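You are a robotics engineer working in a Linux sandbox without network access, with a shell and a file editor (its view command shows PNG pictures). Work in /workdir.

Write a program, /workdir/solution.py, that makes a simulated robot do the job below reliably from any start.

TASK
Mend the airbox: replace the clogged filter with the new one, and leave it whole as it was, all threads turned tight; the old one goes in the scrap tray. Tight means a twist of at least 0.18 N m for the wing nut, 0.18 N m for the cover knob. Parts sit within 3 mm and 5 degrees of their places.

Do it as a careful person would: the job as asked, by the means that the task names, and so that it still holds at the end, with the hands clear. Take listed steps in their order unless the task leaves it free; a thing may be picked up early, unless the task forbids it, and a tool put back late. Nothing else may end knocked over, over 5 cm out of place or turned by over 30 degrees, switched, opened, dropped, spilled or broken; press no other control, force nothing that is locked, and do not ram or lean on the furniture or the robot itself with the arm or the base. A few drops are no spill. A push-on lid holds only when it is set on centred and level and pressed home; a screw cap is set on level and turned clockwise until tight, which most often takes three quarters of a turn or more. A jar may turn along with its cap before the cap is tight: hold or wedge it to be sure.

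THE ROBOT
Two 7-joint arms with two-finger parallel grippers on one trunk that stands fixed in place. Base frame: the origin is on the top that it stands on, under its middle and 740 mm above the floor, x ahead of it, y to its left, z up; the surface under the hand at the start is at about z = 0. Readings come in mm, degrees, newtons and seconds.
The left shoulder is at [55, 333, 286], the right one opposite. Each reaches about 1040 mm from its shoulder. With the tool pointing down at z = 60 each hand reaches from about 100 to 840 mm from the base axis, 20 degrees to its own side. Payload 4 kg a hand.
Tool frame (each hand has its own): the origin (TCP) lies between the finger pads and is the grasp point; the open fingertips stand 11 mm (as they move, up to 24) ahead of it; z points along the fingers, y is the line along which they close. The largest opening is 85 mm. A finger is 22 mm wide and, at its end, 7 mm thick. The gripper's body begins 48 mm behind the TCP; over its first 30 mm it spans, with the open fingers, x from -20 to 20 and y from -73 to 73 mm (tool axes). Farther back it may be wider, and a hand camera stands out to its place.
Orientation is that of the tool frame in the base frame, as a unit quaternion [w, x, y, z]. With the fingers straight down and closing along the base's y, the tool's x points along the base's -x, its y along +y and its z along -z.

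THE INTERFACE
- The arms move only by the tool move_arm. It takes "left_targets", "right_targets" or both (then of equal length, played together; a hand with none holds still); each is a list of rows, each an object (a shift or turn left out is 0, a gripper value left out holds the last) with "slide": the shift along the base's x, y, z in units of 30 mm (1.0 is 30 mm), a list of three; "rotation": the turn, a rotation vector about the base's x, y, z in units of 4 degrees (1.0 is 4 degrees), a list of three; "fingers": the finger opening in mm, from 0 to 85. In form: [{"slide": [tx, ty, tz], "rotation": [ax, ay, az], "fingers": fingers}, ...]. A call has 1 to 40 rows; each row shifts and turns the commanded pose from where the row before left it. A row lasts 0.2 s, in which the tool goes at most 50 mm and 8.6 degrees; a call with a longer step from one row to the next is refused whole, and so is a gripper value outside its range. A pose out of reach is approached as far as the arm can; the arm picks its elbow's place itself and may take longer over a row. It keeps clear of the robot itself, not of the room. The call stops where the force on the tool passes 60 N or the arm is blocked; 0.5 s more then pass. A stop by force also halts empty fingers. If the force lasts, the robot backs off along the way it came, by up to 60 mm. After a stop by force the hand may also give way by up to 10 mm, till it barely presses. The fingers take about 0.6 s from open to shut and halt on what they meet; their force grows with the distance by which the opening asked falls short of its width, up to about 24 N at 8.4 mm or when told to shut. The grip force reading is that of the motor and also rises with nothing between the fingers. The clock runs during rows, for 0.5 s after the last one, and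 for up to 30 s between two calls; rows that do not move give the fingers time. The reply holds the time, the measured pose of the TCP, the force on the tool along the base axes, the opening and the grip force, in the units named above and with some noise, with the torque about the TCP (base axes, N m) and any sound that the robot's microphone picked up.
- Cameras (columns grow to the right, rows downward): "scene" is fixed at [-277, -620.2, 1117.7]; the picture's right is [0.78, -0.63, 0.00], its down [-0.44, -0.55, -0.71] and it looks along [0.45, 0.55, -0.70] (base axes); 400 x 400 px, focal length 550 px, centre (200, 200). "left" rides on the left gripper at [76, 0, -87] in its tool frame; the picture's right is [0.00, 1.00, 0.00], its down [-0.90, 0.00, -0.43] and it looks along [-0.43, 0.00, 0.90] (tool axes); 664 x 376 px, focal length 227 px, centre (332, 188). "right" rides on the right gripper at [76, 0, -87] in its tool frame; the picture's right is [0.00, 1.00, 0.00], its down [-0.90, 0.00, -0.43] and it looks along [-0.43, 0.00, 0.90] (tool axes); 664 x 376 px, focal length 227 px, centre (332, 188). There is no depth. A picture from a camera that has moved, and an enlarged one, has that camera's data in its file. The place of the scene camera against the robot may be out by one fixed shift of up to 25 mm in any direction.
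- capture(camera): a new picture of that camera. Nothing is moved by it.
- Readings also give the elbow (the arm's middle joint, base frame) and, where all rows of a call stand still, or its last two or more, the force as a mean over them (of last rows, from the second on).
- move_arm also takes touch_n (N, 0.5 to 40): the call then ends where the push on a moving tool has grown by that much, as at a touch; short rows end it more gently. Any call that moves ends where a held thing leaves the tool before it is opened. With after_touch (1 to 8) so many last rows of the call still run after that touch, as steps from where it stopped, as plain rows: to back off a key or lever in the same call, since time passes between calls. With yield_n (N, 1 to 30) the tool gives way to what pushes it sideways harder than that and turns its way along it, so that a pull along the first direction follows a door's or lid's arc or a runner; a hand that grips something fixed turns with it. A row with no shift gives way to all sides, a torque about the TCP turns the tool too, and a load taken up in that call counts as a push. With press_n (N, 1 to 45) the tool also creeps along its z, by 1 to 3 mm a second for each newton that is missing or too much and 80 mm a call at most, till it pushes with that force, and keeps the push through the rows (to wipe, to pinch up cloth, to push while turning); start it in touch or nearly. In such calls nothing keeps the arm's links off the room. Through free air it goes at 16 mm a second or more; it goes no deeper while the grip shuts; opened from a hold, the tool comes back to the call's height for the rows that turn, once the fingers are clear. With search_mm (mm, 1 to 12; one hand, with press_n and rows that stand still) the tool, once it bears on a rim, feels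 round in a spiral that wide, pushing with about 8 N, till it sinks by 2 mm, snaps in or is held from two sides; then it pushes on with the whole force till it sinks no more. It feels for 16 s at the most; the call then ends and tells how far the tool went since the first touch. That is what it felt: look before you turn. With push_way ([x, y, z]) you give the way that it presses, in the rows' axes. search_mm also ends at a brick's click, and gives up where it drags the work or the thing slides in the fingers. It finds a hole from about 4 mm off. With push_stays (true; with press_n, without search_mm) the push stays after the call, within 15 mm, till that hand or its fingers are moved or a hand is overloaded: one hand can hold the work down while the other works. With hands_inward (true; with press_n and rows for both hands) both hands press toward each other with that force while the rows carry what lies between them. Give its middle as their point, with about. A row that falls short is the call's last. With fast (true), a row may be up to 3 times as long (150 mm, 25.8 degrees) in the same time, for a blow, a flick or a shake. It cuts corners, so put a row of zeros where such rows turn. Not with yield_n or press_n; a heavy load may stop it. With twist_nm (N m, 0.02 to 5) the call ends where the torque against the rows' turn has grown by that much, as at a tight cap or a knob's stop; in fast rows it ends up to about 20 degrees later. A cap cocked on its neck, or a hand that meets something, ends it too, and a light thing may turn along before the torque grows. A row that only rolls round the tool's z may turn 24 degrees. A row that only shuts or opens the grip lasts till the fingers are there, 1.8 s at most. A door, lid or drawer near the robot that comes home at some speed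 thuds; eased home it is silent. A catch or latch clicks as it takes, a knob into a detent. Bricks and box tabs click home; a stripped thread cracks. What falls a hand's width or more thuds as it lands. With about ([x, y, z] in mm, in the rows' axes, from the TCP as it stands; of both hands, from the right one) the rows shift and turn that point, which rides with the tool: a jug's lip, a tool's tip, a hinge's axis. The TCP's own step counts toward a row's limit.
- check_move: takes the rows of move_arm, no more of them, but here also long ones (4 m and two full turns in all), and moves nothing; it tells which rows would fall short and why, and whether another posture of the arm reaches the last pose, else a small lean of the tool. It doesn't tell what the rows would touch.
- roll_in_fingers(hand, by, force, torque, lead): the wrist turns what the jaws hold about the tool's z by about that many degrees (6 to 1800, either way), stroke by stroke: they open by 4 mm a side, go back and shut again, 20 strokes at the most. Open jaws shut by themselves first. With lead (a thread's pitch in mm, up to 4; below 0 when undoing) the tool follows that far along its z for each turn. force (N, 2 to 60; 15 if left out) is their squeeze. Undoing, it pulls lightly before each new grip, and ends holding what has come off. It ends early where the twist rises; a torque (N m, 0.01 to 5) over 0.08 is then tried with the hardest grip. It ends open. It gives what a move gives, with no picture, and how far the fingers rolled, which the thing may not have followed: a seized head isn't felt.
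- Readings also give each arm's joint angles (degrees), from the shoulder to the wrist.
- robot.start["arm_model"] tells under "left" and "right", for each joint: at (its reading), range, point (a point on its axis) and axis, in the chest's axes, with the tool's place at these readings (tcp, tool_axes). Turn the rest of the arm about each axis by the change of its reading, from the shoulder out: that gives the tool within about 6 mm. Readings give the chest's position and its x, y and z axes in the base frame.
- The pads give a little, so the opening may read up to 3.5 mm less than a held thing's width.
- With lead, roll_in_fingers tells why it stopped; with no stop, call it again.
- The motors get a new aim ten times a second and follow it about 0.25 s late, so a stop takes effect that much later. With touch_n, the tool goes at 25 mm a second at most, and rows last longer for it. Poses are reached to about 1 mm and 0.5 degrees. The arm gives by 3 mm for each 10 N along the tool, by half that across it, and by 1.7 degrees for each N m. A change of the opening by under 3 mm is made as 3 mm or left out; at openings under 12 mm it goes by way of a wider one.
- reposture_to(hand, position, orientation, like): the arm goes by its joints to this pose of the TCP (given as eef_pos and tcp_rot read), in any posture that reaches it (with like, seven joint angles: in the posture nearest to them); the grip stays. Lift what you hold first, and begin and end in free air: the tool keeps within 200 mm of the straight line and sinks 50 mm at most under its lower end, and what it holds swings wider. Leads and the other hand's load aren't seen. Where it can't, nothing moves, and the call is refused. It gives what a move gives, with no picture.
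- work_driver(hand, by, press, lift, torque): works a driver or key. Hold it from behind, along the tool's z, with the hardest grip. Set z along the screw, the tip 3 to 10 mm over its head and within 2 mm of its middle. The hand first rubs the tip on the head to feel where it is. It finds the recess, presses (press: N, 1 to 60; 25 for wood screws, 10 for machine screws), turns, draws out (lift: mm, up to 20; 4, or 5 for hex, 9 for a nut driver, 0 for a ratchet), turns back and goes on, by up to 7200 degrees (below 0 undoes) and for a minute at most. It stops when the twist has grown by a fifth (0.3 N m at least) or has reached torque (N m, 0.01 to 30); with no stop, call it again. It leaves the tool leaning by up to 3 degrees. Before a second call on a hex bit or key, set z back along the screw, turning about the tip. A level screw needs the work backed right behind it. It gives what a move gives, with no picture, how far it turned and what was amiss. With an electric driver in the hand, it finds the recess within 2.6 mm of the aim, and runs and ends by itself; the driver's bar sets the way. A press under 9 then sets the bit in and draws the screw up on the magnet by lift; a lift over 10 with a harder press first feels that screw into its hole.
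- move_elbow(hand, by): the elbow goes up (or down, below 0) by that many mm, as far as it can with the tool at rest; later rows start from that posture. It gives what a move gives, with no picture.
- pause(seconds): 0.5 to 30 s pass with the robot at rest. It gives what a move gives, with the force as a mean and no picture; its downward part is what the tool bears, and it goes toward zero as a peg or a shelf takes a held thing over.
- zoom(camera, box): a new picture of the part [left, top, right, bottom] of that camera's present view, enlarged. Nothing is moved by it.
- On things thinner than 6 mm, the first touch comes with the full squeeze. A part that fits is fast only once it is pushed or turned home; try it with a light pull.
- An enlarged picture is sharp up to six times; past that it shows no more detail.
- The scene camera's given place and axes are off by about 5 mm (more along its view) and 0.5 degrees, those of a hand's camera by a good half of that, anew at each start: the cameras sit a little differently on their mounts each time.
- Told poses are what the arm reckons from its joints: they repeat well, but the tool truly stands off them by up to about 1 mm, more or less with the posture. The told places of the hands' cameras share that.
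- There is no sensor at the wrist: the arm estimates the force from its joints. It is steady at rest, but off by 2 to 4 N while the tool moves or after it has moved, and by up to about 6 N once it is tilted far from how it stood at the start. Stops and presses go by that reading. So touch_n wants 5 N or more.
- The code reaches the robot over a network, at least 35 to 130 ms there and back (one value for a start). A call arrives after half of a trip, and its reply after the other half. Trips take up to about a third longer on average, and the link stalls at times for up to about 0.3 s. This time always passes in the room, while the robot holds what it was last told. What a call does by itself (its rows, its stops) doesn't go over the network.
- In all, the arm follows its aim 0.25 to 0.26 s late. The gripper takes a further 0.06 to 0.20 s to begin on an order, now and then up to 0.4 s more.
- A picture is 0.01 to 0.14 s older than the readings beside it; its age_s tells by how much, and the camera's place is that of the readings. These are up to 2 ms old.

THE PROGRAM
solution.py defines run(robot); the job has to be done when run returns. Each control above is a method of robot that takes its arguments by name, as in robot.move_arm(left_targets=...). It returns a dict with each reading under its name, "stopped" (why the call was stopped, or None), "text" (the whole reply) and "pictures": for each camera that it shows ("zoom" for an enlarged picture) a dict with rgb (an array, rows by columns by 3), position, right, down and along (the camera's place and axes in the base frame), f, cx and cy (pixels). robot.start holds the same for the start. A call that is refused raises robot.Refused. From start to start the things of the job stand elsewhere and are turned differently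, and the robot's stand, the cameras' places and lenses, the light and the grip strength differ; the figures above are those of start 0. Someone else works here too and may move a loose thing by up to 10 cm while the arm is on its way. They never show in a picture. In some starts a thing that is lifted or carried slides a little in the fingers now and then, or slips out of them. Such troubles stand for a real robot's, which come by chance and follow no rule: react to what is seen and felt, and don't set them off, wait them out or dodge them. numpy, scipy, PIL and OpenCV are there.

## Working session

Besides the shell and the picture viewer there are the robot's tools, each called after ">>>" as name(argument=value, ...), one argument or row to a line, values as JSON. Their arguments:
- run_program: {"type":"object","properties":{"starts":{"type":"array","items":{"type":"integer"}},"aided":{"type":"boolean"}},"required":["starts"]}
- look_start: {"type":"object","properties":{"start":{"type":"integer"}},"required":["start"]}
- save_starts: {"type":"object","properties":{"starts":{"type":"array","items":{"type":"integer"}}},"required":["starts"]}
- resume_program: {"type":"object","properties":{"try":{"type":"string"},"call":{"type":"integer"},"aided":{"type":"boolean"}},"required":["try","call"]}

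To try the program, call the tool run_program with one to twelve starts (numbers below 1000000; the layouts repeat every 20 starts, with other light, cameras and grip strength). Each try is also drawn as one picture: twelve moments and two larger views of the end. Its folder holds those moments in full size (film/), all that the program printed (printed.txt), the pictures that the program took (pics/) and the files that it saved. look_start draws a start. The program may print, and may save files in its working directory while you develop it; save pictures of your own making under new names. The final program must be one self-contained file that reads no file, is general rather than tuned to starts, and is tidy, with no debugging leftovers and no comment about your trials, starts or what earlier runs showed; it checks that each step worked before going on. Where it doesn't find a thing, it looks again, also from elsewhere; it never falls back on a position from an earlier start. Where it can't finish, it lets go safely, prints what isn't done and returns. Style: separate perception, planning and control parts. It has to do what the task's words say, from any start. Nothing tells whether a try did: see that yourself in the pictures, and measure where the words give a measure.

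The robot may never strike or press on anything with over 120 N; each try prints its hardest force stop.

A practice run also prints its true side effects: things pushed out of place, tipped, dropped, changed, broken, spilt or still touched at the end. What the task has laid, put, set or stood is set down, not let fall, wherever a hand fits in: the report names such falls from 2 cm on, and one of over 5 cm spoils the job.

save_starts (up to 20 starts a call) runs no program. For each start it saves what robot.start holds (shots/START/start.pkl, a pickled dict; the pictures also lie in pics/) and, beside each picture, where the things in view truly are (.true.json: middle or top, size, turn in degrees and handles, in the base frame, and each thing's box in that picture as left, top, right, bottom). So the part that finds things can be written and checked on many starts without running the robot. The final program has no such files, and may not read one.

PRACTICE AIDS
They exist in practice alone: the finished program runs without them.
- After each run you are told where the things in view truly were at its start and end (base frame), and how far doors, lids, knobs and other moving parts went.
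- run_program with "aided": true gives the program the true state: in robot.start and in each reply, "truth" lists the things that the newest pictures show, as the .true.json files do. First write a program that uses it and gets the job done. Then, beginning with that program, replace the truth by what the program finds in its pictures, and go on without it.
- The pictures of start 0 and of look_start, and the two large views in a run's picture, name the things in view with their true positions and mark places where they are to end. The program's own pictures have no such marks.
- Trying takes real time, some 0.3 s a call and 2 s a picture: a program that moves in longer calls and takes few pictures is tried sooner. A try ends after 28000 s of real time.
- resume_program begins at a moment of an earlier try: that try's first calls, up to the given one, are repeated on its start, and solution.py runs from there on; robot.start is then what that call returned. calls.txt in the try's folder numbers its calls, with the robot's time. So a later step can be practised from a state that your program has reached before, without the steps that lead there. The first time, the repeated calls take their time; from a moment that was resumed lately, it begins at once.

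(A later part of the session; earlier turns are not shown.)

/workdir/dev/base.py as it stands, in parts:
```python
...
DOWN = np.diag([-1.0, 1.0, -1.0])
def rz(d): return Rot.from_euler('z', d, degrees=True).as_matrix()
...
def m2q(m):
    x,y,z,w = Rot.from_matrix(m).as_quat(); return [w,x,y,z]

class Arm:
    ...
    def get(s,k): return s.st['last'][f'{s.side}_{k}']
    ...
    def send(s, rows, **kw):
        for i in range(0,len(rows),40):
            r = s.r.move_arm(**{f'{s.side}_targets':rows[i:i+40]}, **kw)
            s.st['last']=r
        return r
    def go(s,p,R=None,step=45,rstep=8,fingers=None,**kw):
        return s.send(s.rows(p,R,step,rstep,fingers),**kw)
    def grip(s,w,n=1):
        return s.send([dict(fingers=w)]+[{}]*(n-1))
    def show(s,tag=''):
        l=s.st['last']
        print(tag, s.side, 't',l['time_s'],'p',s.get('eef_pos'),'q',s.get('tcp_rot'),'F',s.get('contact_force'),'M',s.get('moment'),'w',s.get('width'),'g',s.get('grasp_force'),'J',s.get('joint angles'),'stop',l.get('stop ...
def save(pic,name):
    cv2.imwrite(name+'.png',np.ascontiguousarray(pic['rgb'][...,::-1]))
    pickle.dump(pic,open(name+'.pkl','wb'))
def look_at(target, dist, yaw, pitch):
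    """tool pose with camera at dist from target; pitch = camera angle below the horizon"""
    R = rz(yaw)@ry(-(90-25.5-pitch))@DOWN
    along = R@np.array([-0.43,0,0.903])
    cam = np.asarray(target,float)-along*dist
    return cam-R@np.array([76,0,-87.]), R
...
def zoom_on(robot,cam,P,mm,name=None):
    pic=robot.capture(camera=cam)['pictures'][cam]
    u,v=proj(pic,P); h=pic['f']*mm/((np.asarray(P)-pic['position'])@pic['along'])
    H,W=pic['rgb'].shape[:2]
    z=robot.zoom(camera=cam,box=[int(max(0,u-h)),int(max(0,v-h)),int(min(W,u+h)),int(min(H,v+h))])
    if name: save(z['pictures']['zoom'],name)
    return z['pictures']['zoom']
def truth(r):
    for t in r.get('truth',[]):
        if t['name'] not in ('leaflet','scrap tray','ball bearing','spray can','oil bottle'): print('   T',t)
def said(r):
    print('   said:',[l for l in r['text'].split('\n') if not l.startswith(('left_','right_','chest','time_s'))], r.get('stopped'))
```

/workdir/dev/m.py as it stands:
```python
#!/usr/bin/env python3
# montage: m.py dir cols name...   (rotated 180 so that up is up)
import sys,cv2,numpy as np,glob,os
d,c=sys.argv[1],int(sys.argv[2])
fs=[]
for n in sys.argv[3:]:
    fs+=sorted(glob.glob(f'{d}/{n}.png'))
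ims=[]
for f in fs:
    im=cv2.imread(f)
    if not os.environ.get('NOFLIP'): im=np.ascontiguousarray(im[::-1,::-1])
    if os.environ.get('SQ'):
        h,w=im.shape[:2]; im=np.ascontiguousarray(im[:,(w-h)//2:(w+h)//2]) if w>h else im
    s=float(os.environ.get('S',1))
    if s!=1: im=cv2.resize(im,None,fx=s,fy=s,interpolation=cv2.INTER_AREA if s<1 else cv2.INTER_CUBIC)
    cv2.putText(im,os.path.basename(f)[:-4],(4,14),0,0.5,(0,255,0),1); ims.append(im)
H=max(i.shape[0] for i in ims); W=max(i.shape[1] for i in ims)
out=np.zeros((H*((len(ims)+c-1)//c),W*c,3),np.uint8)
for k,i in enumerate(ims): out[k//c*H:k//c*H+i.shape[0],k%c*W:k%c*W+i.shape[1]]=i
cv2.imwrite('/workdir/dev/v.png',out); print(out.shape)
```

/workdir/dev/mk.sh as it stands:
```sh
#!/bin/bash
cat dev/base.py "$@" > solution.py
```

>>> resume_program(
  try="003_start0",
  call=29,
  aided=true,
)

```text
start 0: the program ran to its end; ended at 218 s after 11 calls; force stops 0; side effects: wa knob is still touched; picture: runs/004_start0/film.png
truly, at the start (base frame, mm): new filter middle [425.0, 236.0, 25.0], turned -55.0 degrees; airbox cover middle [250.0, 150.0, 80.0], turned -90.0 degrees; cover knob middle [250.0, 150.0, 136.0], turned -90.0 degrees; scrap tray top [370.0, -230.0, 4.0], turned -90.0 degrees; leaflet middle [612.0, 242.0, 133.0], turned -89.0 degrees; ball bearing middle [290.0, -90.0, 7.0], turned -85.0 degrees
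truly, at the end (base frame, mm): new filter middle [425.0, 236.0, 25.0], turned -55.0 degrees; filter retainer middle [250.0, 150.0, 92.0], turned -90.0 degrees; airbox cover middle [250.0, 150.0, 80.0], turned -90.0 degrees; cover knob middle [250.0, 150.0, 172.0], turned -89.0 degrees; scrap tray top [370.0, -230.0, 4.0], turned -90.0 degrees; ball bearing middle [290.0, -90.0, 7.0], turned -85.0 degrees; scrap tray middle [370.0, -230.0, 15.0], turned -90.0 degrees; leaflet middle [612.0, 242.0, 133.0], turned -89.0 degrees
 left t 216.1 p [250.4, 150.2, 165.9] q [-0.004, 0.011, 1.0, -0.004] F [-0.2, 0.9, -1.4] M [-0.16, -0.2, -0.19] w 36.4 g 23.2 J [-83.2, -62.8, -63.2, 129.1, -52.7, 92.0, -139.5] stop it has come off its thread and is still held
   said: ['fingers rolled: -720.0', 'strokes: 5', 'stopped: it has come off its thread and is still held'] it has come off its thread and is still held
   T {'name': 'new filter', 'centre': [425.0, 236.0, 25.0], 'size': [58.0, 58.0, 50.0], 'yaw': -55.0, 'tilt': 0, 'foot_top_z': [0.0, 50.0]}
   T {'name': 'airbox cover', 'centre': [250.0, 150.0, 80.0], 'size': [82.0, 82.0, 88.0], 'yaw': -90.0, 'tilt': 0, 'foot_top_z': [36.0, 124.0]}
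   T {'name': 'cover knob', 'centre': [250.0, 150.0, 146.0], 'size': [36.0, 35.0, 23.0], 'yaw': -88.0, 'tilt': 0, 'foot_top_z': [135.0, 158.0]}
 left t 217.4 p [250.0, 150.1, 191.1] q [-0.004, 0.011, 1.0, -0.004] F [-0.2, 1.3, -1.2] M [-0.1, -0.12, -0.13] w 36.4 g 23.7 J [-82.1, -60.8, -60.2, 126.2, -49.5, 94.1, -141.2] stop None
   T {'name': 'new filter', 'centre': [425.0, 236.0, 25.0], 'size': [58.0, 58.0, 50.0], 'yaw': -55.0, 'tilt': 0, 'foot_top_z': [0.0, 50.0]}
   T {'name': 'filter retainer', 'centre': [250.0, 150.0, 92.0], 'size': [52.0, 52.0, 11.0], 'yaw': -90.0, 'tilt': 0, 'foot_top_z': [86.0, 97.0]}
   T {'name': 'airbox cover', 'centre': [250.0, 150.0, 80.0], 'size': [82.0, 82.0, 88.0], 'yaw': -90.0, 'tilt': 0, 'foot_top_z': [36.0, 124.0]}
   T {'name': 'cover knob', 'centre': [250.0, 150.0, 172.0], 'size': [36.0, 35.0, 23.0], 'yaw': -89.0, 'tilt': 0, 'foot_top_z': [160.0, 183.0]}
```

```bash
cd /workdir; d=$(ls -d runs/* | tail -1); echo $d; grep -v 'filter\|airbox' $d/printed.txt; dev/m.py $d 2 'side*'
```

```text
runs/004_start0
 left t 216.1 p [250.4, 150.2, 165.9] q [-0.004, 0.011, 1.0, -0.004] F [-0.2, 0.9, -1.4] M [-0.16, -0.2, -0.19] w 36.4 g 23.2 J [-83.2, -62.8, -63.2, 129.1, -52.7, 92.0, -139.5] stop it has come off its thread and is still held
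   said: ['fingers rolled: -720.0', 'strokes: 5', 'stopped: it has come off its thread and is still held'] it has come off its thread and is still held
   T {'name': 'cover knob', 'centre': [250.0, 150.0, 146.0], 'size': [36.0, 35.0, 23.0], 'yaw': -88.0, 'tilt': 0, 'foot_top_z': [135.0, 158.0]}
 left t 217.4 p [250.0, 150.1, 191.1] q [-0.004, 0.011, 1.0, -0.004] F [-0.2, 1.3, -1.2] M [-0.1, -0.12, -0.13] w 36.4 g 23.7 J [-82.1, -60.8, -60.2, 126.2, -49.5, 94.1, -141.2] stop None
   T {'name': 'cover knob', 'centre': [250.0, 150.0, 172.0], 'size': [36.0, 35.0, 23.0], 'yaw': -89.0, 'tilt': 0, 'foot_top_z': [160.0, 183.0]}
(752, 1328, 3)
```

View /workdir/dev/v.png

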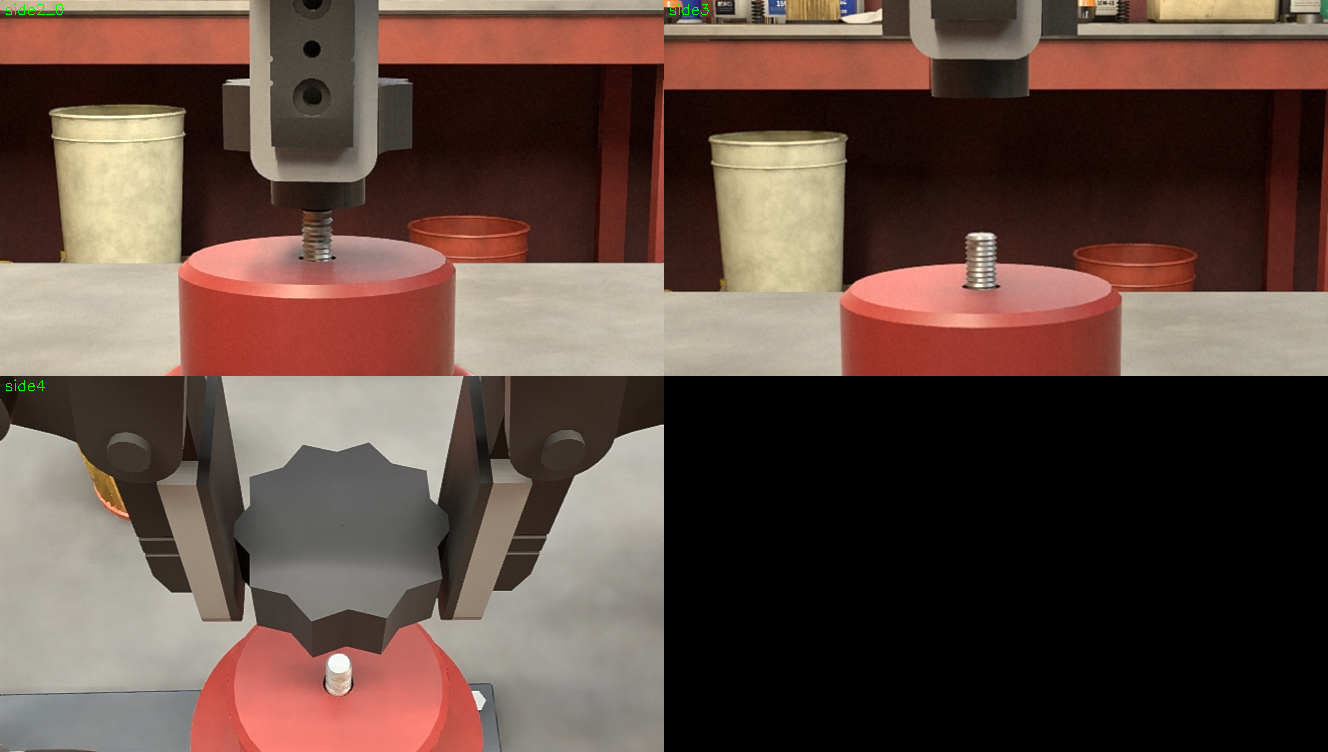

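```bash
cd /workdir; tail -3 runs/004_start0/calls.txt; cat > dev/e4.py <<'E'
def run(robot):
    st={'last':robot.start}
    st['last']=robot.pause(seconds=0.5)
    L,Rr=Arm(robot,'left',st),Arm(robot,'right',st)
    L.go([250,150,260],DOWN); 
    r=robot.reposture_to(hand='left',position=[340,300,260],orientation=m2q(DOWN),like=[-57.7, 24.4, -86.3, 110, 24.7, 70, 155.4]); st['last']=r; L.show(); said(r)
    L.go([330,330,50],DOWN); L.show()
    r=L.go([330,330,20],step=3,touch_n=5); L.show(); said(r)
    L.grip(55); L.go(L.p+[0,0,150]); truth(robot.capture(camera='left'))
    L.go([250,150,200],DOWN,fingers=70)
    zoom_on(robot,'left',[250,150,124],30,'a_covertop')
    L.go([250,150,128],DOWN); L.grip(0); L.show()
    zoom_on(robot,'left',[250,150,124],40,'b_covergrip')
    L.go([250,150,138],step=3); L.show()
    L.go([250,150,240],step=15); L.show()
    zoom_on(robot,'right',[250,150,90],70,'c_side')
    zoom_on(robot,'right',[250,150,112],28,'d_side')
    truth(robot.capture(camera='right'))
    L.go([340,90,240],DOWN); L.go([350,80,110],DOWN)
    r=L.go([350,80,80],step=3,touch_n=5); L.show(); said(r)
    L.grip(85); L.go(L.p+[0,0,120]); truth(robot.capture(camera='left'))
    L.go([250,150,200],DOWN); L.go([250,150,175],DOWN)
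    zoom_on(robot,'left',[250,150,105],45,'e_top')
    save(robot.capture(camera='left')['pictures']['left'],'f_full')
    truth(robot.capture(camera='left'))
E
dev/mk.sh dev/e4.py
```

```text
38 217.6 s capture
39 217.6 s zoom
40 217.7 s capture
```

>>> resume_program(
  try="004_start0",
  call=40,
  aided=true,
)

```text
start 0: the program crashed; ended at 220 s after 3 calls; force stops 0; side effects: wa knob is still touched; picture: runs/005_start0/film.png
truly, at the start (base frame, mm): new filter middle [425.0, 236.0, 25.0], turned -55.0 degrees; airbox cover middle [250.0, 150.0, 80.0], turned -90.0 degrees; cover knob middle [250.0, 150.0, 136.0], turned -90.0 degrees; scrap tray top [370.0, -230.0, 4.0], turned -90.0 degrees; leaflet middle [612.0, 242.0, 133.0], turned -89.0 degrees; ball bearing middle [290.0, -90.0, 7.0], turned -85.0 degrees
truly, at the end (base frame, mm): new filter middle [425.0, 236.0, 25.0], turned -55.0 degrees; airbox cover middle [250.0, 150.0, 80.0], turned -90.0 degrees; cover knob middle [250.0, 151.0, 241.0], turned -87.0 degrees; scrap tray top [370.0, -230.0, 4.0], turned -90.0 degrees; ball bearing middle [290.0, -90.0, 7.0], turned -85.0 degrees; scrap tray middle [370.0, -230.0, 15.0], turned -90.0 degrees; leaflet middle [612.0, 242.0, 133.0], turned -89.0 degrees
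Traceback (most recent call last):
  File "solution.py", line 69, in run
    r=robot.reposture_to(hand='left',position=[340,300,260],orientation=m2q(DOWN),like=[-57.7, 24.4, -86.3, 110, 24.7, 70, 155.4]); st['last']=r; L.show(); said(r)
Refused: it found no way there; nothing moved
```

```bash
cd /workdir; cat >> dev/base.py <<'E'
def roll(A,deg,lead=0.0,step=22,**kw):
    n=int(np.ceil(abs(deg)/step))
    z=A.R[:,2]
    rows=[dict(rotation=list(-z*deg/n/4),slide=list(-z*lead*deg/360/n/30)) for _ in range(n)]
    return A.send(rows,**kw)
def yaw_of(R): return np.degrees(np.arctan2(-R[1,0],-R[0,0]))
def j7(A): return A.get('joint angles')[6]
E
cat > dev/e5.py <<'E'
def run(robot):
    st={'last':robot.start}
    L,A=Arm(robot,'left',st),Arm(robot,'right',st)
    p,R=look_at([250,150,110],340,-70,20)
    L.go(p+[0,0,150],R); L.go(p,R); L.show()
    save(robot.capture(camera='left')['pictures']['left'],'a_obs')
    A.go([250,150,300],DOWN); A.show()
    roll(A,-150-j7(A)); A.show()
    save(robot.capture(camera='right')['pictures']['right'],'a_mast')
    roll(A,-30-j7(A)); A.show()
    save(robot.capture(camera='right')['pictures']['right'],'a_mast2')
    roll(A,-150-j7(A)); A.show()
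    y=yaw_of(A.R)
    A.go([250,150,185],rz(y)@DOWN,fingers=48); A.go([250,150,153],rz(y)@DOWN); A.show()
    for i in range(9):
        A.grip(0); A.show('grip')
        r=roll(A,300,1.0); A.show('rolled'); said(r)
        p=A.p
        A.go(p+[0,0,3]); A.show('pulled')
        truth(robot.capture(camera='left'))
        A.go(p); A.grip(48); A.show('open')
        roll(A,-300); A.show('back')
    zoom_on(robot,'left',[250,150,140],35,'b_side')
E
dev/mk.sh dev/e5.py
```

```text
(no output)
```

>>> run_program(
  starts=[0],
  aided=true,
)

```text
start 0: the program ran to its end; ended at 146 s after 76 calls; force stops 0; side effects: none; picture: runs/006_start0/film.png
truly, at the start (base frame, mm): new filter middle [425.0, 236.0, 25.0], turned -55.0 degrees; airbox cover middle [250.0, 150.0, 80.0], turned -90.0 degrees; cover knob middle [250.0, 150.0, 136.0], turned -90.0 degrees; scrap tray top [370.0, -230.0, 4.0], turned -90.0 degrees; leaflet middle [612.0, 242.0, 133.0], turned -89.0 degrees; ball bearing middle [290.0, -90.0, 7.0], turned -85.0 degrees
truly, at the end (base frame, mm): new filter middle [425.0, 236.0, 25.0], turned -55.0 degrees; airbox cover middle [250.0, 150.0, 80.0], turned -90.0 degrees; cover knob middle [250.0, 150.0, 140.0], turned -93.0 degrees; scrap tray top [370.0, -230.0, 4.0], turned -90.0 degrees; ball bearing middle [290.0, -90.0, 7.0], turned -85.0 degrees; leaflet middle [612.0, 242.0, 133.0], turned -89.0 degrees; scrap tray middle [370.0, -230.0, 15.0], turned -90.0 degrees
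oints allow a turn about the tool's z of: [300.0, -140.0]"] None
pulled right t 125.5 p [250.4, 150.2, 183.0] q [-0.002, 0.233, 0.972, 0.006] F [0.7, 0.0, 0.5] M [-0.06, 0.05, -0.14] w 0.0 g 18.2 J [34.8, 51.9, -68.5, 81.9, 48.4, 77.9, 48.1] stop None
   T {'name': 'new filter', 'centre': [425.0, 236.0, 25.0], 'size': [58.0, 58.0, 50.0], 'yaw': -55.0, 'tilt': 0, 'foot_top_z': [0.0, 50.0]}
   T {'name': 'airbox cover', 'centre': [250.0, 150.0, 80.0], 'size': [82.0, 82.0, 88.0], 'yaw': -90.0, 'tilt': 0, 'foot_top_z': [36.0, 124.0]}
   T {'name': 'cover knob', 'centre': [250.0, 150.0, 140.0], 'size': [36.0, 35.0, 23.0], 'yaw': -93.0, 'tilt': 0, 'foot_top_z': [128.0, 151.0]}
open right t 127.5 p [250.2, 150.3, 179.5] q [-0.002, 0.233, 0.972, 0.005] F [0.6, 0.3, 1.3] M [-0.09, 0.07, 0.04] w 48.4 g 0.0 J [34.8, 52.1, -68.3, 82.2, 48.6, 77.5, 48.0] stop None
back right t 132.3 p [250.0, 150.3, 179.4] q [0.005, -0.285, 0.958, 0.005] F [0.7, 0.1, -0.2] M [-0.09, 0.16, 0.02] w 48.4 g 0.1 J [106.0, 52.2, 76.0, 85.6, -51.2, 81.1, -175.0] stop None
grip right t 133.5 p [250.1, 150.0, 179.2] q [0.004, -0.287, 0.958, 0.005] F [0.3, -0.5, -0.7] M [-0.07, 0.08, 0.01] w 0.0 g 16.6 J [105.9, 52.1, 75.8, 85.6, -51.1, 81.1, -174.8] stop None
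rolled right t 138.2 p [251.2, 150.3, 180.8] q [-0.001, 0.228, 0.974, 0.008] F [-0.1, 0.4, 0.0] M [-0.11, 0.03, 0.11] w 0.0 g 16.6 J [34.5, 52.1, -68.9, 82.5, 49.2, 77.5, 48.4] stop None
   said: ["right joints allow a turn about the tool's z of: [300.0, -140.0]"] None
pulled right t 139.0 p [249.9, 150.7, 183.6] q [-0.001, 0.229, 0.973, 0.008] F [0.0, 0.2, -0.5] M [-0.02, 0.07, -0.09] w 0.0 g 15.7 J [34.7, 51.8, -68.8, 82.2, 48.8, 77.8, 48.2] stop None
   T {'name': 'new filter', 'centre': [425.0, 236.0, 25.0], 'size': [58.0, 58.0, 50.0], 'yaw': -55.0, 'tilt': 0, 'foot_top_z': [0.0, 50.0]}
   T {'name': 'airbox cover', 'centre': [250.0, 150.0, 80.0], 'size': [82.0, 82.0, 88.0], 'yaw': -90.0, 'tilt': 0, 'foot_top_z': [36.0, 124.0]}
   T {'name': 'cover knob', 'centre': [250.0, 150.0, 140.0], 'size': [36.0, 35.0, 23.0], 'yaw': -93.0, 'tilt': 0, 'foot_top_z': [128.0, 151.0]}
open right t 141.1 p [251.7, 150.3, 181.0] q [-0.001, 0.23, 0.973, 0.008] F [-0.8, 0.4, 0.1] M [-0.14, -0.02, 0.1] w 48.4 g 0.1 J [34.6, 52.1, -68.7, 82.3, 48.9, 77.5, 48.3] stop None
back right t 146.1 p [252.1, 149.8, 181.2] q [0.005, -0.284, 0.959, 0.007] F [-0.3, 0.0, 0.5] M [-0.2, -0.11, -0.09] w 48.4 g 0.1 J [105.6, 51.3, 74.9, 85.6, -50.4, 80.4, -175.5] stop None
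```

```bash
cd /workdir; d=$(ls -d runs/* | tail -1); echo $d; grep -v 'filter\|airbox\|said' $d/printed.txt; dev/m.py $d 2 'a_*' 'b_*'
```

```text
runs/006_start0
 left t 3.7 p [180.6, 341.6, 322.1] q [0.31, 0.531, 0.758, -0.217] F [0.6, 0.2, 0.8] M [0.02, -0.04, 0.09] w 85.2 g 0.1 J [-86.1, 87.3, -167.0, 127.3, 25.5, 94.0, 174.4] stop None
 right t 6.5 p [250.4, 149.3, 299.7] q [0.0, 0.0, 1.0, 0.001] F [-0.4, 1.3, 0.2] M [-0.25, -0.05, 0.19] w 85.2 g 0.0 J [63.7, 29.4, -7.9, 68.9, 3.9, 81.9, 108.8] stop None
 right t 11.3 p [250.2, 149.8, 300.2] q [-0.003, 0.773, -0.635, 0.002] F [-0.3, 0.8, -0.2] M [-0.16, -0.05, -0.04] w 85.2 g 0.2 J [103.1, 41.9, 73.0, 70.8, -39.7, 93.1, -117.1] stop None
 right t 13.8 p [249.6, 150.1, 299.3] q [0.002, 0.997, 0.071, 0.005] F [0.2, 0.1, -0.1] M [0.01, 0.16, 0.03] w 85.2 g 0.1 J [69.7, 29.1, 1.7, 69.0, -0.2, 81.9, -60.0] stop None
 right t 16.4 p [250.8, 150.1, 299.8] q [-0.003, 0.756, -0.654, 0.003] F [0.2, 1.1, -0.9] M [-0.31, 0.07, -0.05] w 85.2 g 0.1 J [103.6, 43.2, 75.6, 70.7, -41.3, 94.2, -118.9] stop None
 right t 19.0 p [249.5, 150.1, 153.1] q [-0.001, 0.756, -0.654, -0.001] F [-1.2, 0.7, 0.4] M [-0.09, -0.22, -0.07] w 48.4 g 0.1 J [104.2, 51.5, 69.5, 87.0, -49.2, 76.0, -111.3] stop None
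grip right t 20.4 p [250.0, 150.2, 153.2] q [0.0, 0.756, -0.654, 0.0] F [-0.1, 0.6, 0.3] M [-0.04, -0.32, -0.09] w 35.6 g 23.8 J [104.1, 51.6, 69.5, 86.8, -49.1, 76.2, -111.4] stop None
rolled right t 25.7 p [250.1, 150.3, 154.0] q [0.001, -0.328, 0.945, 0.0] F [0.4, -1.1, 0.6] M [-0.08, -0.12, -0.02] w 35.6 g 23.7 J [35.9, 53.1, -65.2, 83.7, 48.9, 74.5, 112.9] stop None
pulled right t 26.4 p [250.1, 150.3, 154.0] q [0.0, -0.328, 0.945, 0.0] F [0.1, 1.3, -7.4] M [-0.03, -0.12, 0.0] w 35.6 g 23.3 J [36.0, 53.1, -65.1, 83.7, 48.8, 74.5, 112.9] stop None
   T {'name': 'cover knob', 'centre': [250.0, 150.0, 136.0], 'size': [36.0, 35.0, 23.0], 'yaw': -150.0, 'tilt': 0, 'foot_top_z': [125.0, 148.0]}
open right t 28.6 p [250.1, 150.4, 154.2] q [0.0, -0.327, 0.945, -0.001] F [0.0, 0.4, 0.3] M [-0.16, 0.0, -0.04] w 48.4 g 0.1 J [36.1, 53.0, -65.0, 83.6, 48.8, 74.6, 112.9] stop None
back right t 34.2 p [250.4, 149.8, 157.5] q [0.0, 0.755, -0.655, 0.001] F [1.1, 0.1, 0.5] M [-0.21, 0.15, 0.05] w 48.4 g 0.0 J [102.5, 48.8, 64.7, 86.3, -45.0, 73.9, -114.5] stop None
grip right t 35.9 p [250.1, 149.6, 157.7] q [0.002, 0.755, -0.655, -0.002] F [1.8, 0.2, 0.4] M [-0.08, 0.29, -0.01] w 35.2 g 23.9 J [102.3, 48.7, 64.6, 86.3, -45.0, 74.0, -114.4] stop None
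rolled right t 40.7 p [249.7, 149.8, 158.5] q [-0.003, -0.33, 0.944, 0.0] F [-4.8, 1.8, -3.7] M [-0.21, -0.09, -0.14] w 35.2 g 23.7 J [34.9, 54.9, -69.1, 83.1, 51.2, 77.2, 111.7] stop None
pulled right t 41.4 p [249.7, 149.8, 158.5] q [-0.004, -0.33, 0.944, 0.0] F [-4.4, 3.7, -7.3] M [-0.26, -0.05, -0.13] w 35.2 g 24.1 J [35.0, 54.9, -69.1, 83.0, 51.2, 77.4, 111.8] stop None
   T {'name': 'cover knob', 'centre': [250.0, 150.0, 137.0], 'size': [36.0, 35.0, 23.0], 'yaw': 150.0, 'tilt': 0, 'foot_top_z': [126.0, 149.0]}
open right t 44.8 p [249.1, 150.7, 158.6] q [-0.004, -0.329, 0.944, -0.002] F [0.1, 0.4, 0.1] M [-0.08, -0.22, -0.05] w 48.0 g 0.1 J [35.3, 54.8, -68.7, 82.7, 50.8, 77.4, 111.9] stop None
back right t 49.7 p [249.4, 151.0, 162.1] q [0.003, 0.755, -0.655, -0.002] F [0.4, 0.4, 0.0] M [-0.29, 0.07, 0.01] w 48.0 g 0.1 J [105.2, 53.8, 74.7, 85.7, -52.3, 80.7, -109.6] stop None
grip right t 51.1 p [250.0, 150.4, 161.8] q [0.003, 0.756, -0.655, -0.002] F [2.1, 3.4, 0.4] M [-0.39, 0.13, -0.01] w 36.4 g 23.6 J [105.1, 53.7, 74.6, 85.9, -52.2, 80.5, -109.5] stop None
rolled right t 55.9 p [250.3, 150.3, 162.8] q [-0.002, -0.329, 0.944, 0.002] F [1.1, 2.3, -4.5] M [-0.1, -0.02, 0.05] w 36.4 g 23.3 J [34.7, 54.7, -69.6, 82.9, 51.2, 77.6, 111.7] stop None
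pulled right t 56.6 p [250.3, 150.3, 162.8] q [-0.003, -0.329, 0.944, 0.002] F [1.7, 4.6, -9.9] M [-0.04, -0.03, 0.07] w 36.4 g 24.2 J [34.7, 54.7, -69.5, 82.8, 51.1, 77.6, 111.7] stop None
   T {'name': 'cover knob', 'centre': [250.0, 150.0, 138.0], 'size': [36.0, 35.0, 23.0], 'yaw': 91.0, 'tilt': 0, 'foot_top_z': [127.0, 150.0]}
open right t 58.8 p [250.4, 150.3, 162.9] q [-0.004, -0.329, 0.944, 0.003] F [0.1, 0.6, 0.2] M [-0.16, 0.04, -0.02] w 48.0 g 0.1 J [34.5, 54.7, -69.6, 82.9, 51.0, 77.5, 111.9] stop None
back right t 63.8 p [249.5, 150.6, 166.7] q [0.003, 0.754, -0.657, -0.002] F [-0.2, 0.6, -1.0] M [-0.18, -0.1, 0.09] w 48.0 g 0.2 J [105.0, 53.1, 74.3, 85.4, -51.4, 80.8, -110.4] stop None
grip right t 65.4 p [249.8, 150.3, 166.3] q [0.001, 0.757, -0.653, -0.002] F [1.4, 2.9, 0.0] M [-0.08, 0.01, 0.01] w 35.6 g 23.6 J [105.0, 52.9, 74.1, 85.7, -51.4, 80.4, -109.8] stop None
rolled right t 70.2 p [250.3, 150.3, 167.1] q [0.0, -0.328, 0.945, 0.001] F [0.1, 0.2, -3.5] M [-0.09, -0.13, -0.06] w 35.6 g 23.4 J [34.8, 54.4, -69.8, 82.6, 51.1, 78.1, 111.7] stop None
pulled right t 71.0 p [250.3, 150.3, 167.1] q [-0.001, -0.328, 0.945, 0.001] F [1.6, 3.7, -9.5] M [-0.03, -0.2, -0.04] w 35.6 g 24.1 J [34.8, 54.4, -69.7, 82.5, 51.0, 78.2, 111.8] stop None
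   T {'name': 'cover knob', 'centre': [250.0, 150.0, 139.0], 'size': [36.0, 35.0, 23.0], 'yaw': 31.0, 'tilt': 0, 'foot_top_z': [127.0, 150.0]}
open right t 73.1 p [250.3, 150.4, 167.2] q [-0.002, -0.328, 0.945, 0.0] F [-0.3, 0.4, 0.1] M [-0.13, -0.15, -0.08] w 48.4 g 0.1 J [34.9, 54.4, -69.7, 82.4, 50.9, 78.3, 111.8] stop None
back right t 78.0 p [249.1, 150.3, 171.1] q [0.001, 0.756, -0.655, -0.004] F [0.4, 0.8, -0.1] M [-0.19, 0.1, 0.0] w 48.4 g 0.0 J [103.8, 49.6, 69.2, 85.3, -47.2, 77.7, -112.9] stop None
grip right t 79.6 p [250.2, 150.2, 171.3] q [0.001, 0.756, -0.655, -0.002] F [0.4, 0.5, 0.0] M [-0.13, 0.07, 0.02] w 35.2 g 23.7 J [103.6, 49.6, 69.0, 85.3, -47.0, 77.6, -112.9] stop None
rolled right t 83.8 p [249.3, 150.4, 174.9] q [-0.001, 0.389, 0.921, 0.001] F [0.2, 0.8, 0.0] M [-0.31, 0.07, 0.13] w 0.0 g 19.2 J [50.6, 38.3, -30.5, 82.7, 20.4, 64.4, 49.7] stop stopped in row 11 (right hand): the held thing left the tool; the commanded pose is now the measured one
pulled right t 84.6 p [249.4, 150.5, 178.0] q [0.0, 0.39, 0.921, 0.001] F [-0.2, 0.9, -0.4] M [-0.18, -0.03, 0.05] w 0.0 g 19.3 J [50.6, 38.1, -30.6, 82.5, 20.2, 64.8, 49.7] stop None
   T {'name': 'cover knob', 'centre': [250.0, 150.0, 139.0], 'size': [36.0, 35.0, 23.0], 'yaw': -122.0, 'tilt': 0, 'foot_top_z': [128.0, 151.0]}
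open right t 86.7 p [249.1, 150.0, 174.5] q [0.0, 0.39, 0.921, 0.001] F [-0.6, 1.3, 0.4] M [-0.36, 0.01, 0.03] w 48.4 g 0.2 J [50.6, 38.3, -30.5, 82.9, 20.4, 64.2, 49.5] stop None
back right t 91.7 p [249.2, 150.1, 174.9] q [0.001, -0.285, 0.959, 0.002] F [-0.1, 0.4, -0.9] M [-0.11, -0.05, 0.08] w 48.4 g 0.1 J [105.7, 52.4, 75.3, 85.5, -51.1, 81.0, -175.2] stop None
grip right t 92.9 p [249.2, 150.2, 175.0] q [0.001, -0.286, 0.958, 0.002] F [-0.2, 0.8, -0.6] M [-0.15, -0.04, 0.1] w 0.0 g 19.8 J [105.7, 52.4, 75.2, 85.5, -51.1, 81.0, -175.2] stop None
rolled right t 97.6 p [250.1, 150.3, 176.0] q [-0.002, 0.231, 0.973, 0.001] F [-0.4, 2.0, 0.0] M [-0.47, -0.14, 0.02] w 0.0 g 19.7 J [34.1, 55.0, -72.4, 81.9, 52.1, 80.2, 46.1] stop None
pulled right t 98.4 p [249.5, 150.3, 178.7] q [-0.003, 0.233, 0.973, 0.001] F [0.1, 1.6, 0.0] M [-0.37, -0.06, -0.12] w 0.0 g 19.7 J [34.3, 54.7, -72.3, 81.6, 51.8, 80.5, 46.1] stop None
   T {'name': 'cover knob', 'centre': [250.0, 150.0, 140.0], 'size': [36.0, 35.0, 23.0], 'yaw': -94.0, 'tilt': 0, 'foot_top_z': [128.0, 151.0]}
open right t 100.5 p [249.6, 150.2, 176.4] q [-0.003, 0.233, 0.973, 0.001] F [-0.3, 1.6, 0.4] M [-0.36, -0.05, -0.03] w 48.4 g 0.1 J [34.3, 54.8, -72.2, 81.8, 51.9, 80.3, 46.0] stop None
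back right t 105.5 p [250.0, 150.7, 176.0] q [0.0, -0.285, 0.959, 0.002] F [0.9, -0.2, 1.1] M [-0.05, 0.02, 0.03] w 48.4 g 0.1 J [105.4, 52.3, 74.9, 85.1, -50.8, 81.1, -175.5] stop None
grip right t 106.6 p [249.8, 150.2, 176.5] q [-0.001, -0.285, 0.959, 0.003] F [0.5, 0.1, 1.4] M [-0.05, 0.17, -0.04] w 0.0 g 18.2 J [105.4, 52.2, 74.9, 85.2, -50.8, 81.1, -175.5] stop None
rolled right t 111.4 p [250.5, 150.4, 177.9] q [-0.002, 0.227, 0.974, 0.004] F [0.2, -0.1, 0.9] M [-0.03, -0.06, 0.0] w 0.0 g 17.2 J [34.2, 54.0, -71.4, 82.1, 51.3, 79.4, 46.9] stop None
pulled right t 112.1 p [250.1, 150.4, 180.6] q [-0.002, 0.231, 0.973, 0.003] F [0.8, 0.5, 0.4] M [-0.15, 0.05, -0.13] w 0.0 g 18.4 J [34.4, 53.8, -71.3, 81.7, 50.8, 79.7, 46.9] stop None
   T {'name': 'cover knob', 'centre': [250.0, 150.0, 140.0], 'size': [36.0, 35.0, 23.0], 'yaw': -93.0, 'tilt': 0, 'foot_top_z': [128.0, 151.0]}
open right t 114.0 p [250.5, 150.4, 178.1] q [-0.002, 0.231, 0.973, 0.003] F [0.9, 0.7, 0.6] M [-0.15, -0.04, -0.02] w 48.4 g 0.0 J [34.4, 53.9, -71.1, 82.0, 51.0, 79.4, 46.8] stop None
back right t 118.9 p [250.3, 150.2, 178.1] q [0.002, -0.286, 0.958, 0.002] F [-0.9, -0.3, -0.5] M [0.13, -0.12, 0.05] w 48.4 g 0.0 J [105.9, 52.8, 76.3, 85.2, -51.4, 81.9, -175.0] stop None
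grip right t 120.0 p [250.5, 150.3, 178.2] q [0.002, -0.286, 0.958, 0.002] F [-0.7, -0.2, -0.7] M [-0.01, -0.09, 0.02] w 0.0 g 18.2 J [105.9, 52.7, 76.2, 85.1, -51.4, 81.8, -175.0] stop None
rolled right t 124.8 p [250.6, 150.3, 180.0] q [-0.002, 0.231, 0.973, 0.006] F [0.3, -0.3, 0.1] M [-0.04, 0.0, 0.01] w 0.0 g 18.1 J [34.7, 52.2, -68.6, 82.2, 48.8, 77.6, 48.2] stop None
pulled right t 125.5 p [250.4, 150.2, 183.0] q [-0.002, 0.233, 0.972, 0.006] F [0.7, 0.0, 0.5] M [-0.06, 0.05, -0.14] w 0.0 g 18.2 J [34.8, 51.9, -68.5, 81.9, 48.4, 77.9, 48.1] stop None
   T {'name': 'cover knob', 'centre': [250.0, 150.0, 140.0], 'size': [36.0, 35.0, 23.0], 'yaw': -93.0, 'tilt': 0, 'foot_top_z': [128.0, 151.0]}
open right t 127.5 p [250.2, 150.3, 179.5] q [-0.002, 0.233, 0.972, 0.005] F [0.6, 0.3, 1.3] M [-0.09, 0.07, 0.04] w 48.4 g 0.0 J [34.8, 52.1, -68.3, 82.2, 48.6, 77.5, 48.0] stop None
back right t 132.3 p [250.0, 150.3, 179.4] q [0.005, -0.285, 0.958, 0.005] F [0.7, 0.1, -0.2] M [-0.09, 0.16, 0.02] w 48.4 g 0.1 J [106.0, 52.2, 76.0, 85.6, -51.2, 81.1, -175.0] stop None
grip right t 133.5 p [250.1, 150.0, 179.2] q [0.004, -0.287, 0.958, 0.005] F [0.3, -0.5, -0.7] M [-0.07, 0.08, 0.01] w 0.0 g 16.6 J [105.9, 52.1, 75.8, 85.6, -51.1, 81.1, -174.8] stop None
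rolled right t 138.2 p [251.2, 150.3, 180.8] q [-0.001, 0.228, 0.974, 0.008] F [-0.1, 0.4, 0.0] M [-0.11, 0.03, 0.11] w 0.0 g 16.6 J [34.5, 52.1, -68.9, 82.5, 49.2, 77.5, 48.4] stop None
pulled right t 139.0 p [249.9, 150.7, 183.6] q [-0.001, 0.229, 0.973, 0.008] F [0.0, 0.2, -0.5] M [-0.02, 0.07, -0.09] w 0.0 g 15.7 J [34.7, 51.8, -68.8, 82.2, 48.8, 77.8, 48.2] stop None
   T {'name': 'cover knob', 'centre': [250.0, 150.0, 140.0], 'size': [36.0, 35.0, 23.0], 'yaw': -93.0, 'tilt': 0, 'foot_top_z': [128.0, 151.0]}
open right t 141.1 p [251.7, 150.3, 181.0] q [-0.001, 0.23, 0.973, 0.008] F [-0.8, 0.4, 0.1] M [-0.14, -0.02, 0.1] w 48.4 g 0.1 J [34.6, 52.1, -68.7, 82.3, 48.9, 77.5, 48.3] stop None
back right t 146.1 p [252.1, 149.8, 181.2] q [0.005, -0.284, 0.959, 0.007] F [-0.3, 0.0, 0.5] M [-0.2, -0.11, -0.09] w 48.4 g 0.1 J [105.6, 51.3, 74.9, 85.6, -50.4, 80.4, -175.5] stop None
(752, 1328, 3)
```

View /workdir/dev/v.png

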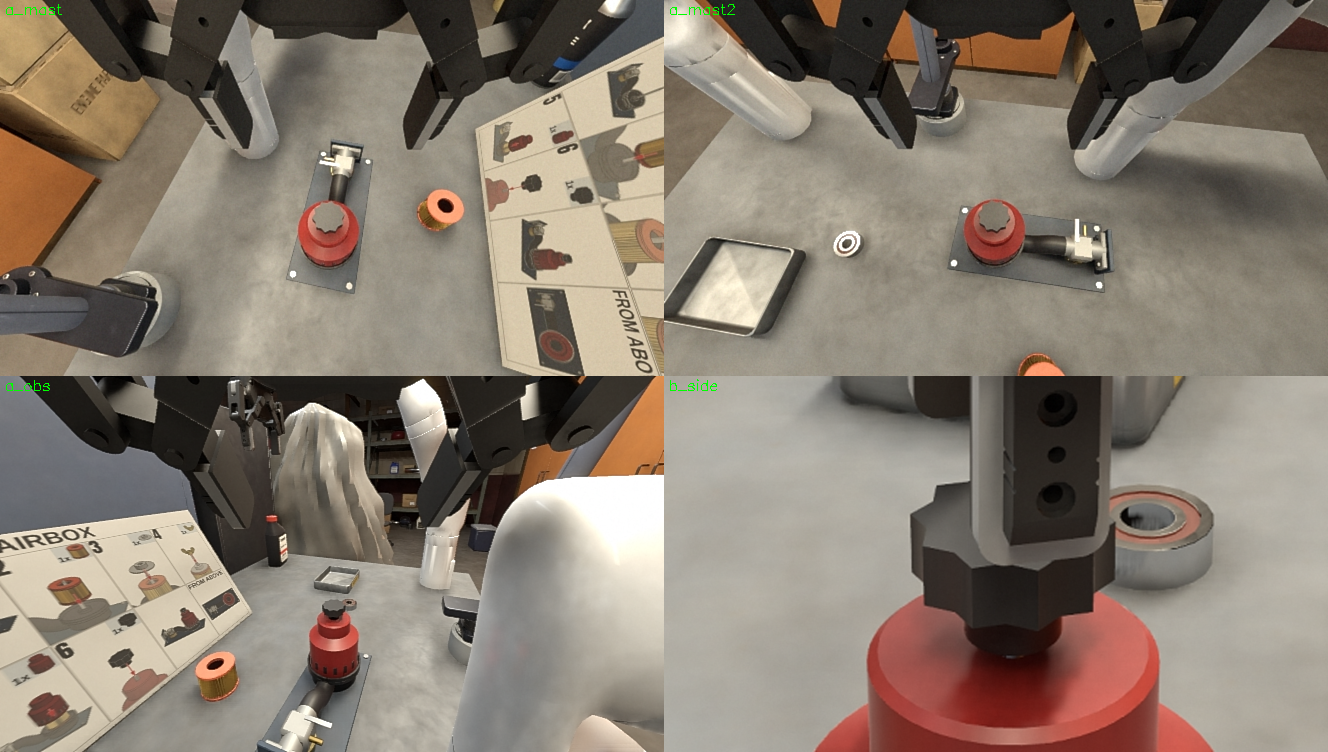

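```bash
cd /workdir; cat >> dev/base.py <<'E'
def roll_rows(deg,dz=0.0,step=20):
    n=int(np.ceil(abs(deg)/step))
    return [dict(rotation=[0,0,deg/n/4],slide=[0,0,dz/n/30]) for _ in range(n)]
def sl(d,n=1): return [dict(slide=list(np.asarray(d,float)/n/30)) for _ in range(n)]
def settle(A,p,R,tol=0.3,n=4):
    for i in range(n):
        A.go(p,R)
        if np.linalg.norm(A.p-p)<tol: break
def brief(A,tag):
    print(tag,A.st['last']['time_s'],A.get('eef_pos'),'yaw %.1f'%yaw_of(A.R),'F',A.get('contact_force'),'M',A.get('moment'),'w',A.get('width'),'J',A.get('joint angles')[::2],A.st['last'].get('stopped') or '')
def undo(A,opening,pitch,n=20):
    for i in range(n):
        A.send([dict(fingers=0)]+[{}]); z0=A.p[2]; brief(A,'grip')
        A.send(roll_rows(180,pitch/2)+sl([0,0,2.5])); brief(A,'pulled')
        if A.p[2]-z0>pitch/2+1.5: print('OFF after',i+1); return
        A.send(sl([0,0,-2.5])+[dict(fingers=opening)]+roll_rows(-180))
E
cat > dev/e6.py <<'E'
def run(robot):
    st={'last':robot.start}
    L,A=Arm(robot,'left',st),Arm(robot,'right',st)
    p,R=look_at([250,150,110],330,-130,25)
    L.go([400,420,400],R); L.go(p,R); L.show()
    save(robot.capture(camera='left')['pictures']['left'],'a_obs')
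    A.go([250,150,300],DOWN); A.show()
    A.send(roll_rows(-200)); A.show()
    R=rz(-200)@DOWN
    A.go([250,150,185],R,fingers=48); settle(A,[250,150,153],R); A.show()
    undo(A,46,1.0)
    A.go(A.p+[0,0,40],step=15); A.go([250,-10,200],rz(-20)@DOWN); A.go([250,-10,45])
    r=A.go([250,-10,20],step=3,touch_n=5); A.show(); said(r)
    A.grip(55); A.go(A.p+[0,0,170]); truth(robot.capture(camera='right'))
    R=rz(-20)@DOWN
    A.go([250,150,200],R,fingers=70)
    zoom_on(robot,'right',[250,150,124],30,'a_covertop')
    settle(A,[250,150,128],R); A.grip(0); A.show()
    zoom_on(robot,'right',[250,150,124],40,'b_covergrip')
    A.send(sl([0,0,10],3)); A.show()
    A.send(sl([0,0,110],8)); A.show()
    zoom_on(robot,'left',[250,150,90],70,'c_side')
    zoom_on(robot,'left',[250,150,112],28,'d_side')
    truth(robot.capture(camera='left'))
    A.go([370,30,240],R); A.go([370,30,110],R)
    r=A.go([370,30,80],step=3,touch_n=5); A.show(); said(r)
    A.grip(85); A.go(A.p+[0,0,120]); truth(robot.capture(camera='right'))
    A.go([250,150,200],R); A.go([250,150,175],R)
    zoom_on(robot,'right',[250,150,105],45,'e_top')
    save(robot.capture(camera='right')['pictures']['right'],'f_full')
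    truth(robot.capture(camera='right'))
E
dev/mk.sh dev/e6.py
```

```text
(no output)
```

>>> run_program(
  starts=[0],
  aided=true,
)

```text
start 0: the program ran to its end; ended at 130 s after 80 calls; force stops 0; side effects: none; picture: runs/007_start0/film.png
truly, at the start (base frame, mm): new filter middle [425.0, 236.0, 25.0], turned -55.0 degrees; airbox cover middle [250.0, 150.0, 80.0], turned -90.0 degrees; cover knob middle [250.0, 150.0, 136.0], turned -90.0 degrees; scrap tray top [370.0, -230.0, 4.0], turned -90.0 degrees; leaflet middle [612.0, 242.0, 133.0], turned -89.0 degrees; ball bearing middle [290.0, -90.0, 7.0], turned -85.0 degrees
truly, at the end (base frame, mm): new filter middle [425.0, 236.0, 25.0], turned -55.0 degrees; filter retainer middle [250.0, 150.0, 92.0], turned -90.0 degrees; airbox cover middle [370.0, 30.0, 44.0], turned -90.0 degrees; wing nut middle [250.0, 150.0, 107.0], turned -90.0 degrees; cover knob middle [250.0, -10.0, 12.0], turned -89.0 degrees; clogged filter middle [250.0, 150.0, 61.0], turned -90.0 degrees; scrap tray top [370.0, -230.0, 4.0], turned -90.0 degrees; ball bearing middle [290.0, -90.0, 7.0], turned -85.0 degrees; leaflet middle [612.0, 242.0, 133.0], turned -89.0 degrees; scrap tray middle [370.0, -230.0, 15.0], turned -90.0 degrees
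yaw': -90.0, 'tilt': 0, 'foot_top_z': [36.0, 86.0]}
 right t 124.7 p [369.8, 30.3, 92.3] q [0.001, 0.174, 0.985, 0.001] F [-0.3, -0.1, 1.4] M [-0.1, -0.03, 0.01] w 53.6 g 24.0 J [14.7, 54.1, -62.1, 96.6, 53.2, 63.6, 66.9] stop stopped in row 9 (right hand): the force on the tool changed by as much as was asked; the commanded pose now lies on the row's line, as far along as the tool got
   said: ["right joints allow a turn about the tool's z of: [340.0, -120.0]", "stopped in row 9 (right hand): the force on the tool changed by as much as was asked; the commanded pose now lies on the row's line, as far along as the tool got"] stopped in row 9 (right hand): the force on the tool changed by as much as was asked; the commanded pose now lies on the row's line, as far along as the tool got
   T {'name': 'new filter', 'centre': [425.0, 236.0, 25.0], 'size': [58.0, 58.0, 50.0], 'yaw': -55.0, 'tilt': 0, 'foot_top_z': [0.0, 50.0]}
   T {'name': 'filter retainer', 'centre': [250.0, 150.0, 92.0], 'size': [52.0, 52.0, 11.0], 'yaw': -90.0, 'tilt': 0, 'foot_top_z': [86.0, 97.0]}
   T {'name': 'airbox cover', 'centre': [370.0, 30.0, 44.0], 'size': [82.0, 82.0, 88.0], 'yaw': -90.0, 'tilt': 0, 'foot_top_z': [0.0, 88.0]}
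   T {'name': 'wing nut', 'centre': [250.0, 150.0, 107.0], 'size': [37.0, 16.0, 19.0], 'yaw': -90.0, 'tilt': 0, 'foot_top_z': [97.0, 116.0]}
   T {'name': 'cover knob', 'centre': [250.0, -10.0, 12.0], 'size': [36.0, 35.0, 23.0], 'yaw': -89.0, 'tilt': 0, 'foot_top_z': [0.0, 23.0]}
   T {'name': 'clogged filter', 'centre': [250.0, 150.0, 61.0], 'size': [58.0, 58.0, 50.0], 'yaw': -90.0, 'tilt': 0, 'foot_top_z': [36.0, 86.0]}
   T {'name': 'new filter', 'centre': [425.0, 236.0, 25.0], 'size': [58.0, 58.0, 50.0], 'yaw': -55.0, 'tilt': 0, 'foot_top_z': [0.0, 50.0]}
   T {'name': 'filter retainer', 'centre': [250.0, 150.0, 92.0], 'size': [52.0, 52.0, 11.0], 'yaw': -90.0, 'tilt': 0, 'foot_top_z': [86.0, 97.0]}
   T {'name': 'airbox cover', 'centre': [370.0, 30.0, 44.0], 'size': [82.0, 82.0, 88.0], 'yaw': -90.0, 'tilt': 0, 'foot_top_z': [0.0, 88.0]}
   T {'name': 'wing nut', 'centre': [250.0, 150.0, 107.0], 'size': [37.0, 16.0, 19.0], 'yaw': -90.0, 'tilt': 0, 'foot_top_z': [97.0, 116.0]}
   T {'name': 'cover knob', 'centre': [250.0, -10.0, 12.0], 'size': [36.0, 35.0, 23.0], 'yaw': -89.0, 'tilt': 0, 'foot_top_z': [0.0, 23.0]}
   T {'name': 'clogged filter', 'centre': [250.0, 150.0, 61.0], 'size': [58.0, 58.0, 50.0], 'yaw': -90.0, 'tilt': 0, 'foot_top_z': [36.0, 86.0]}
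```

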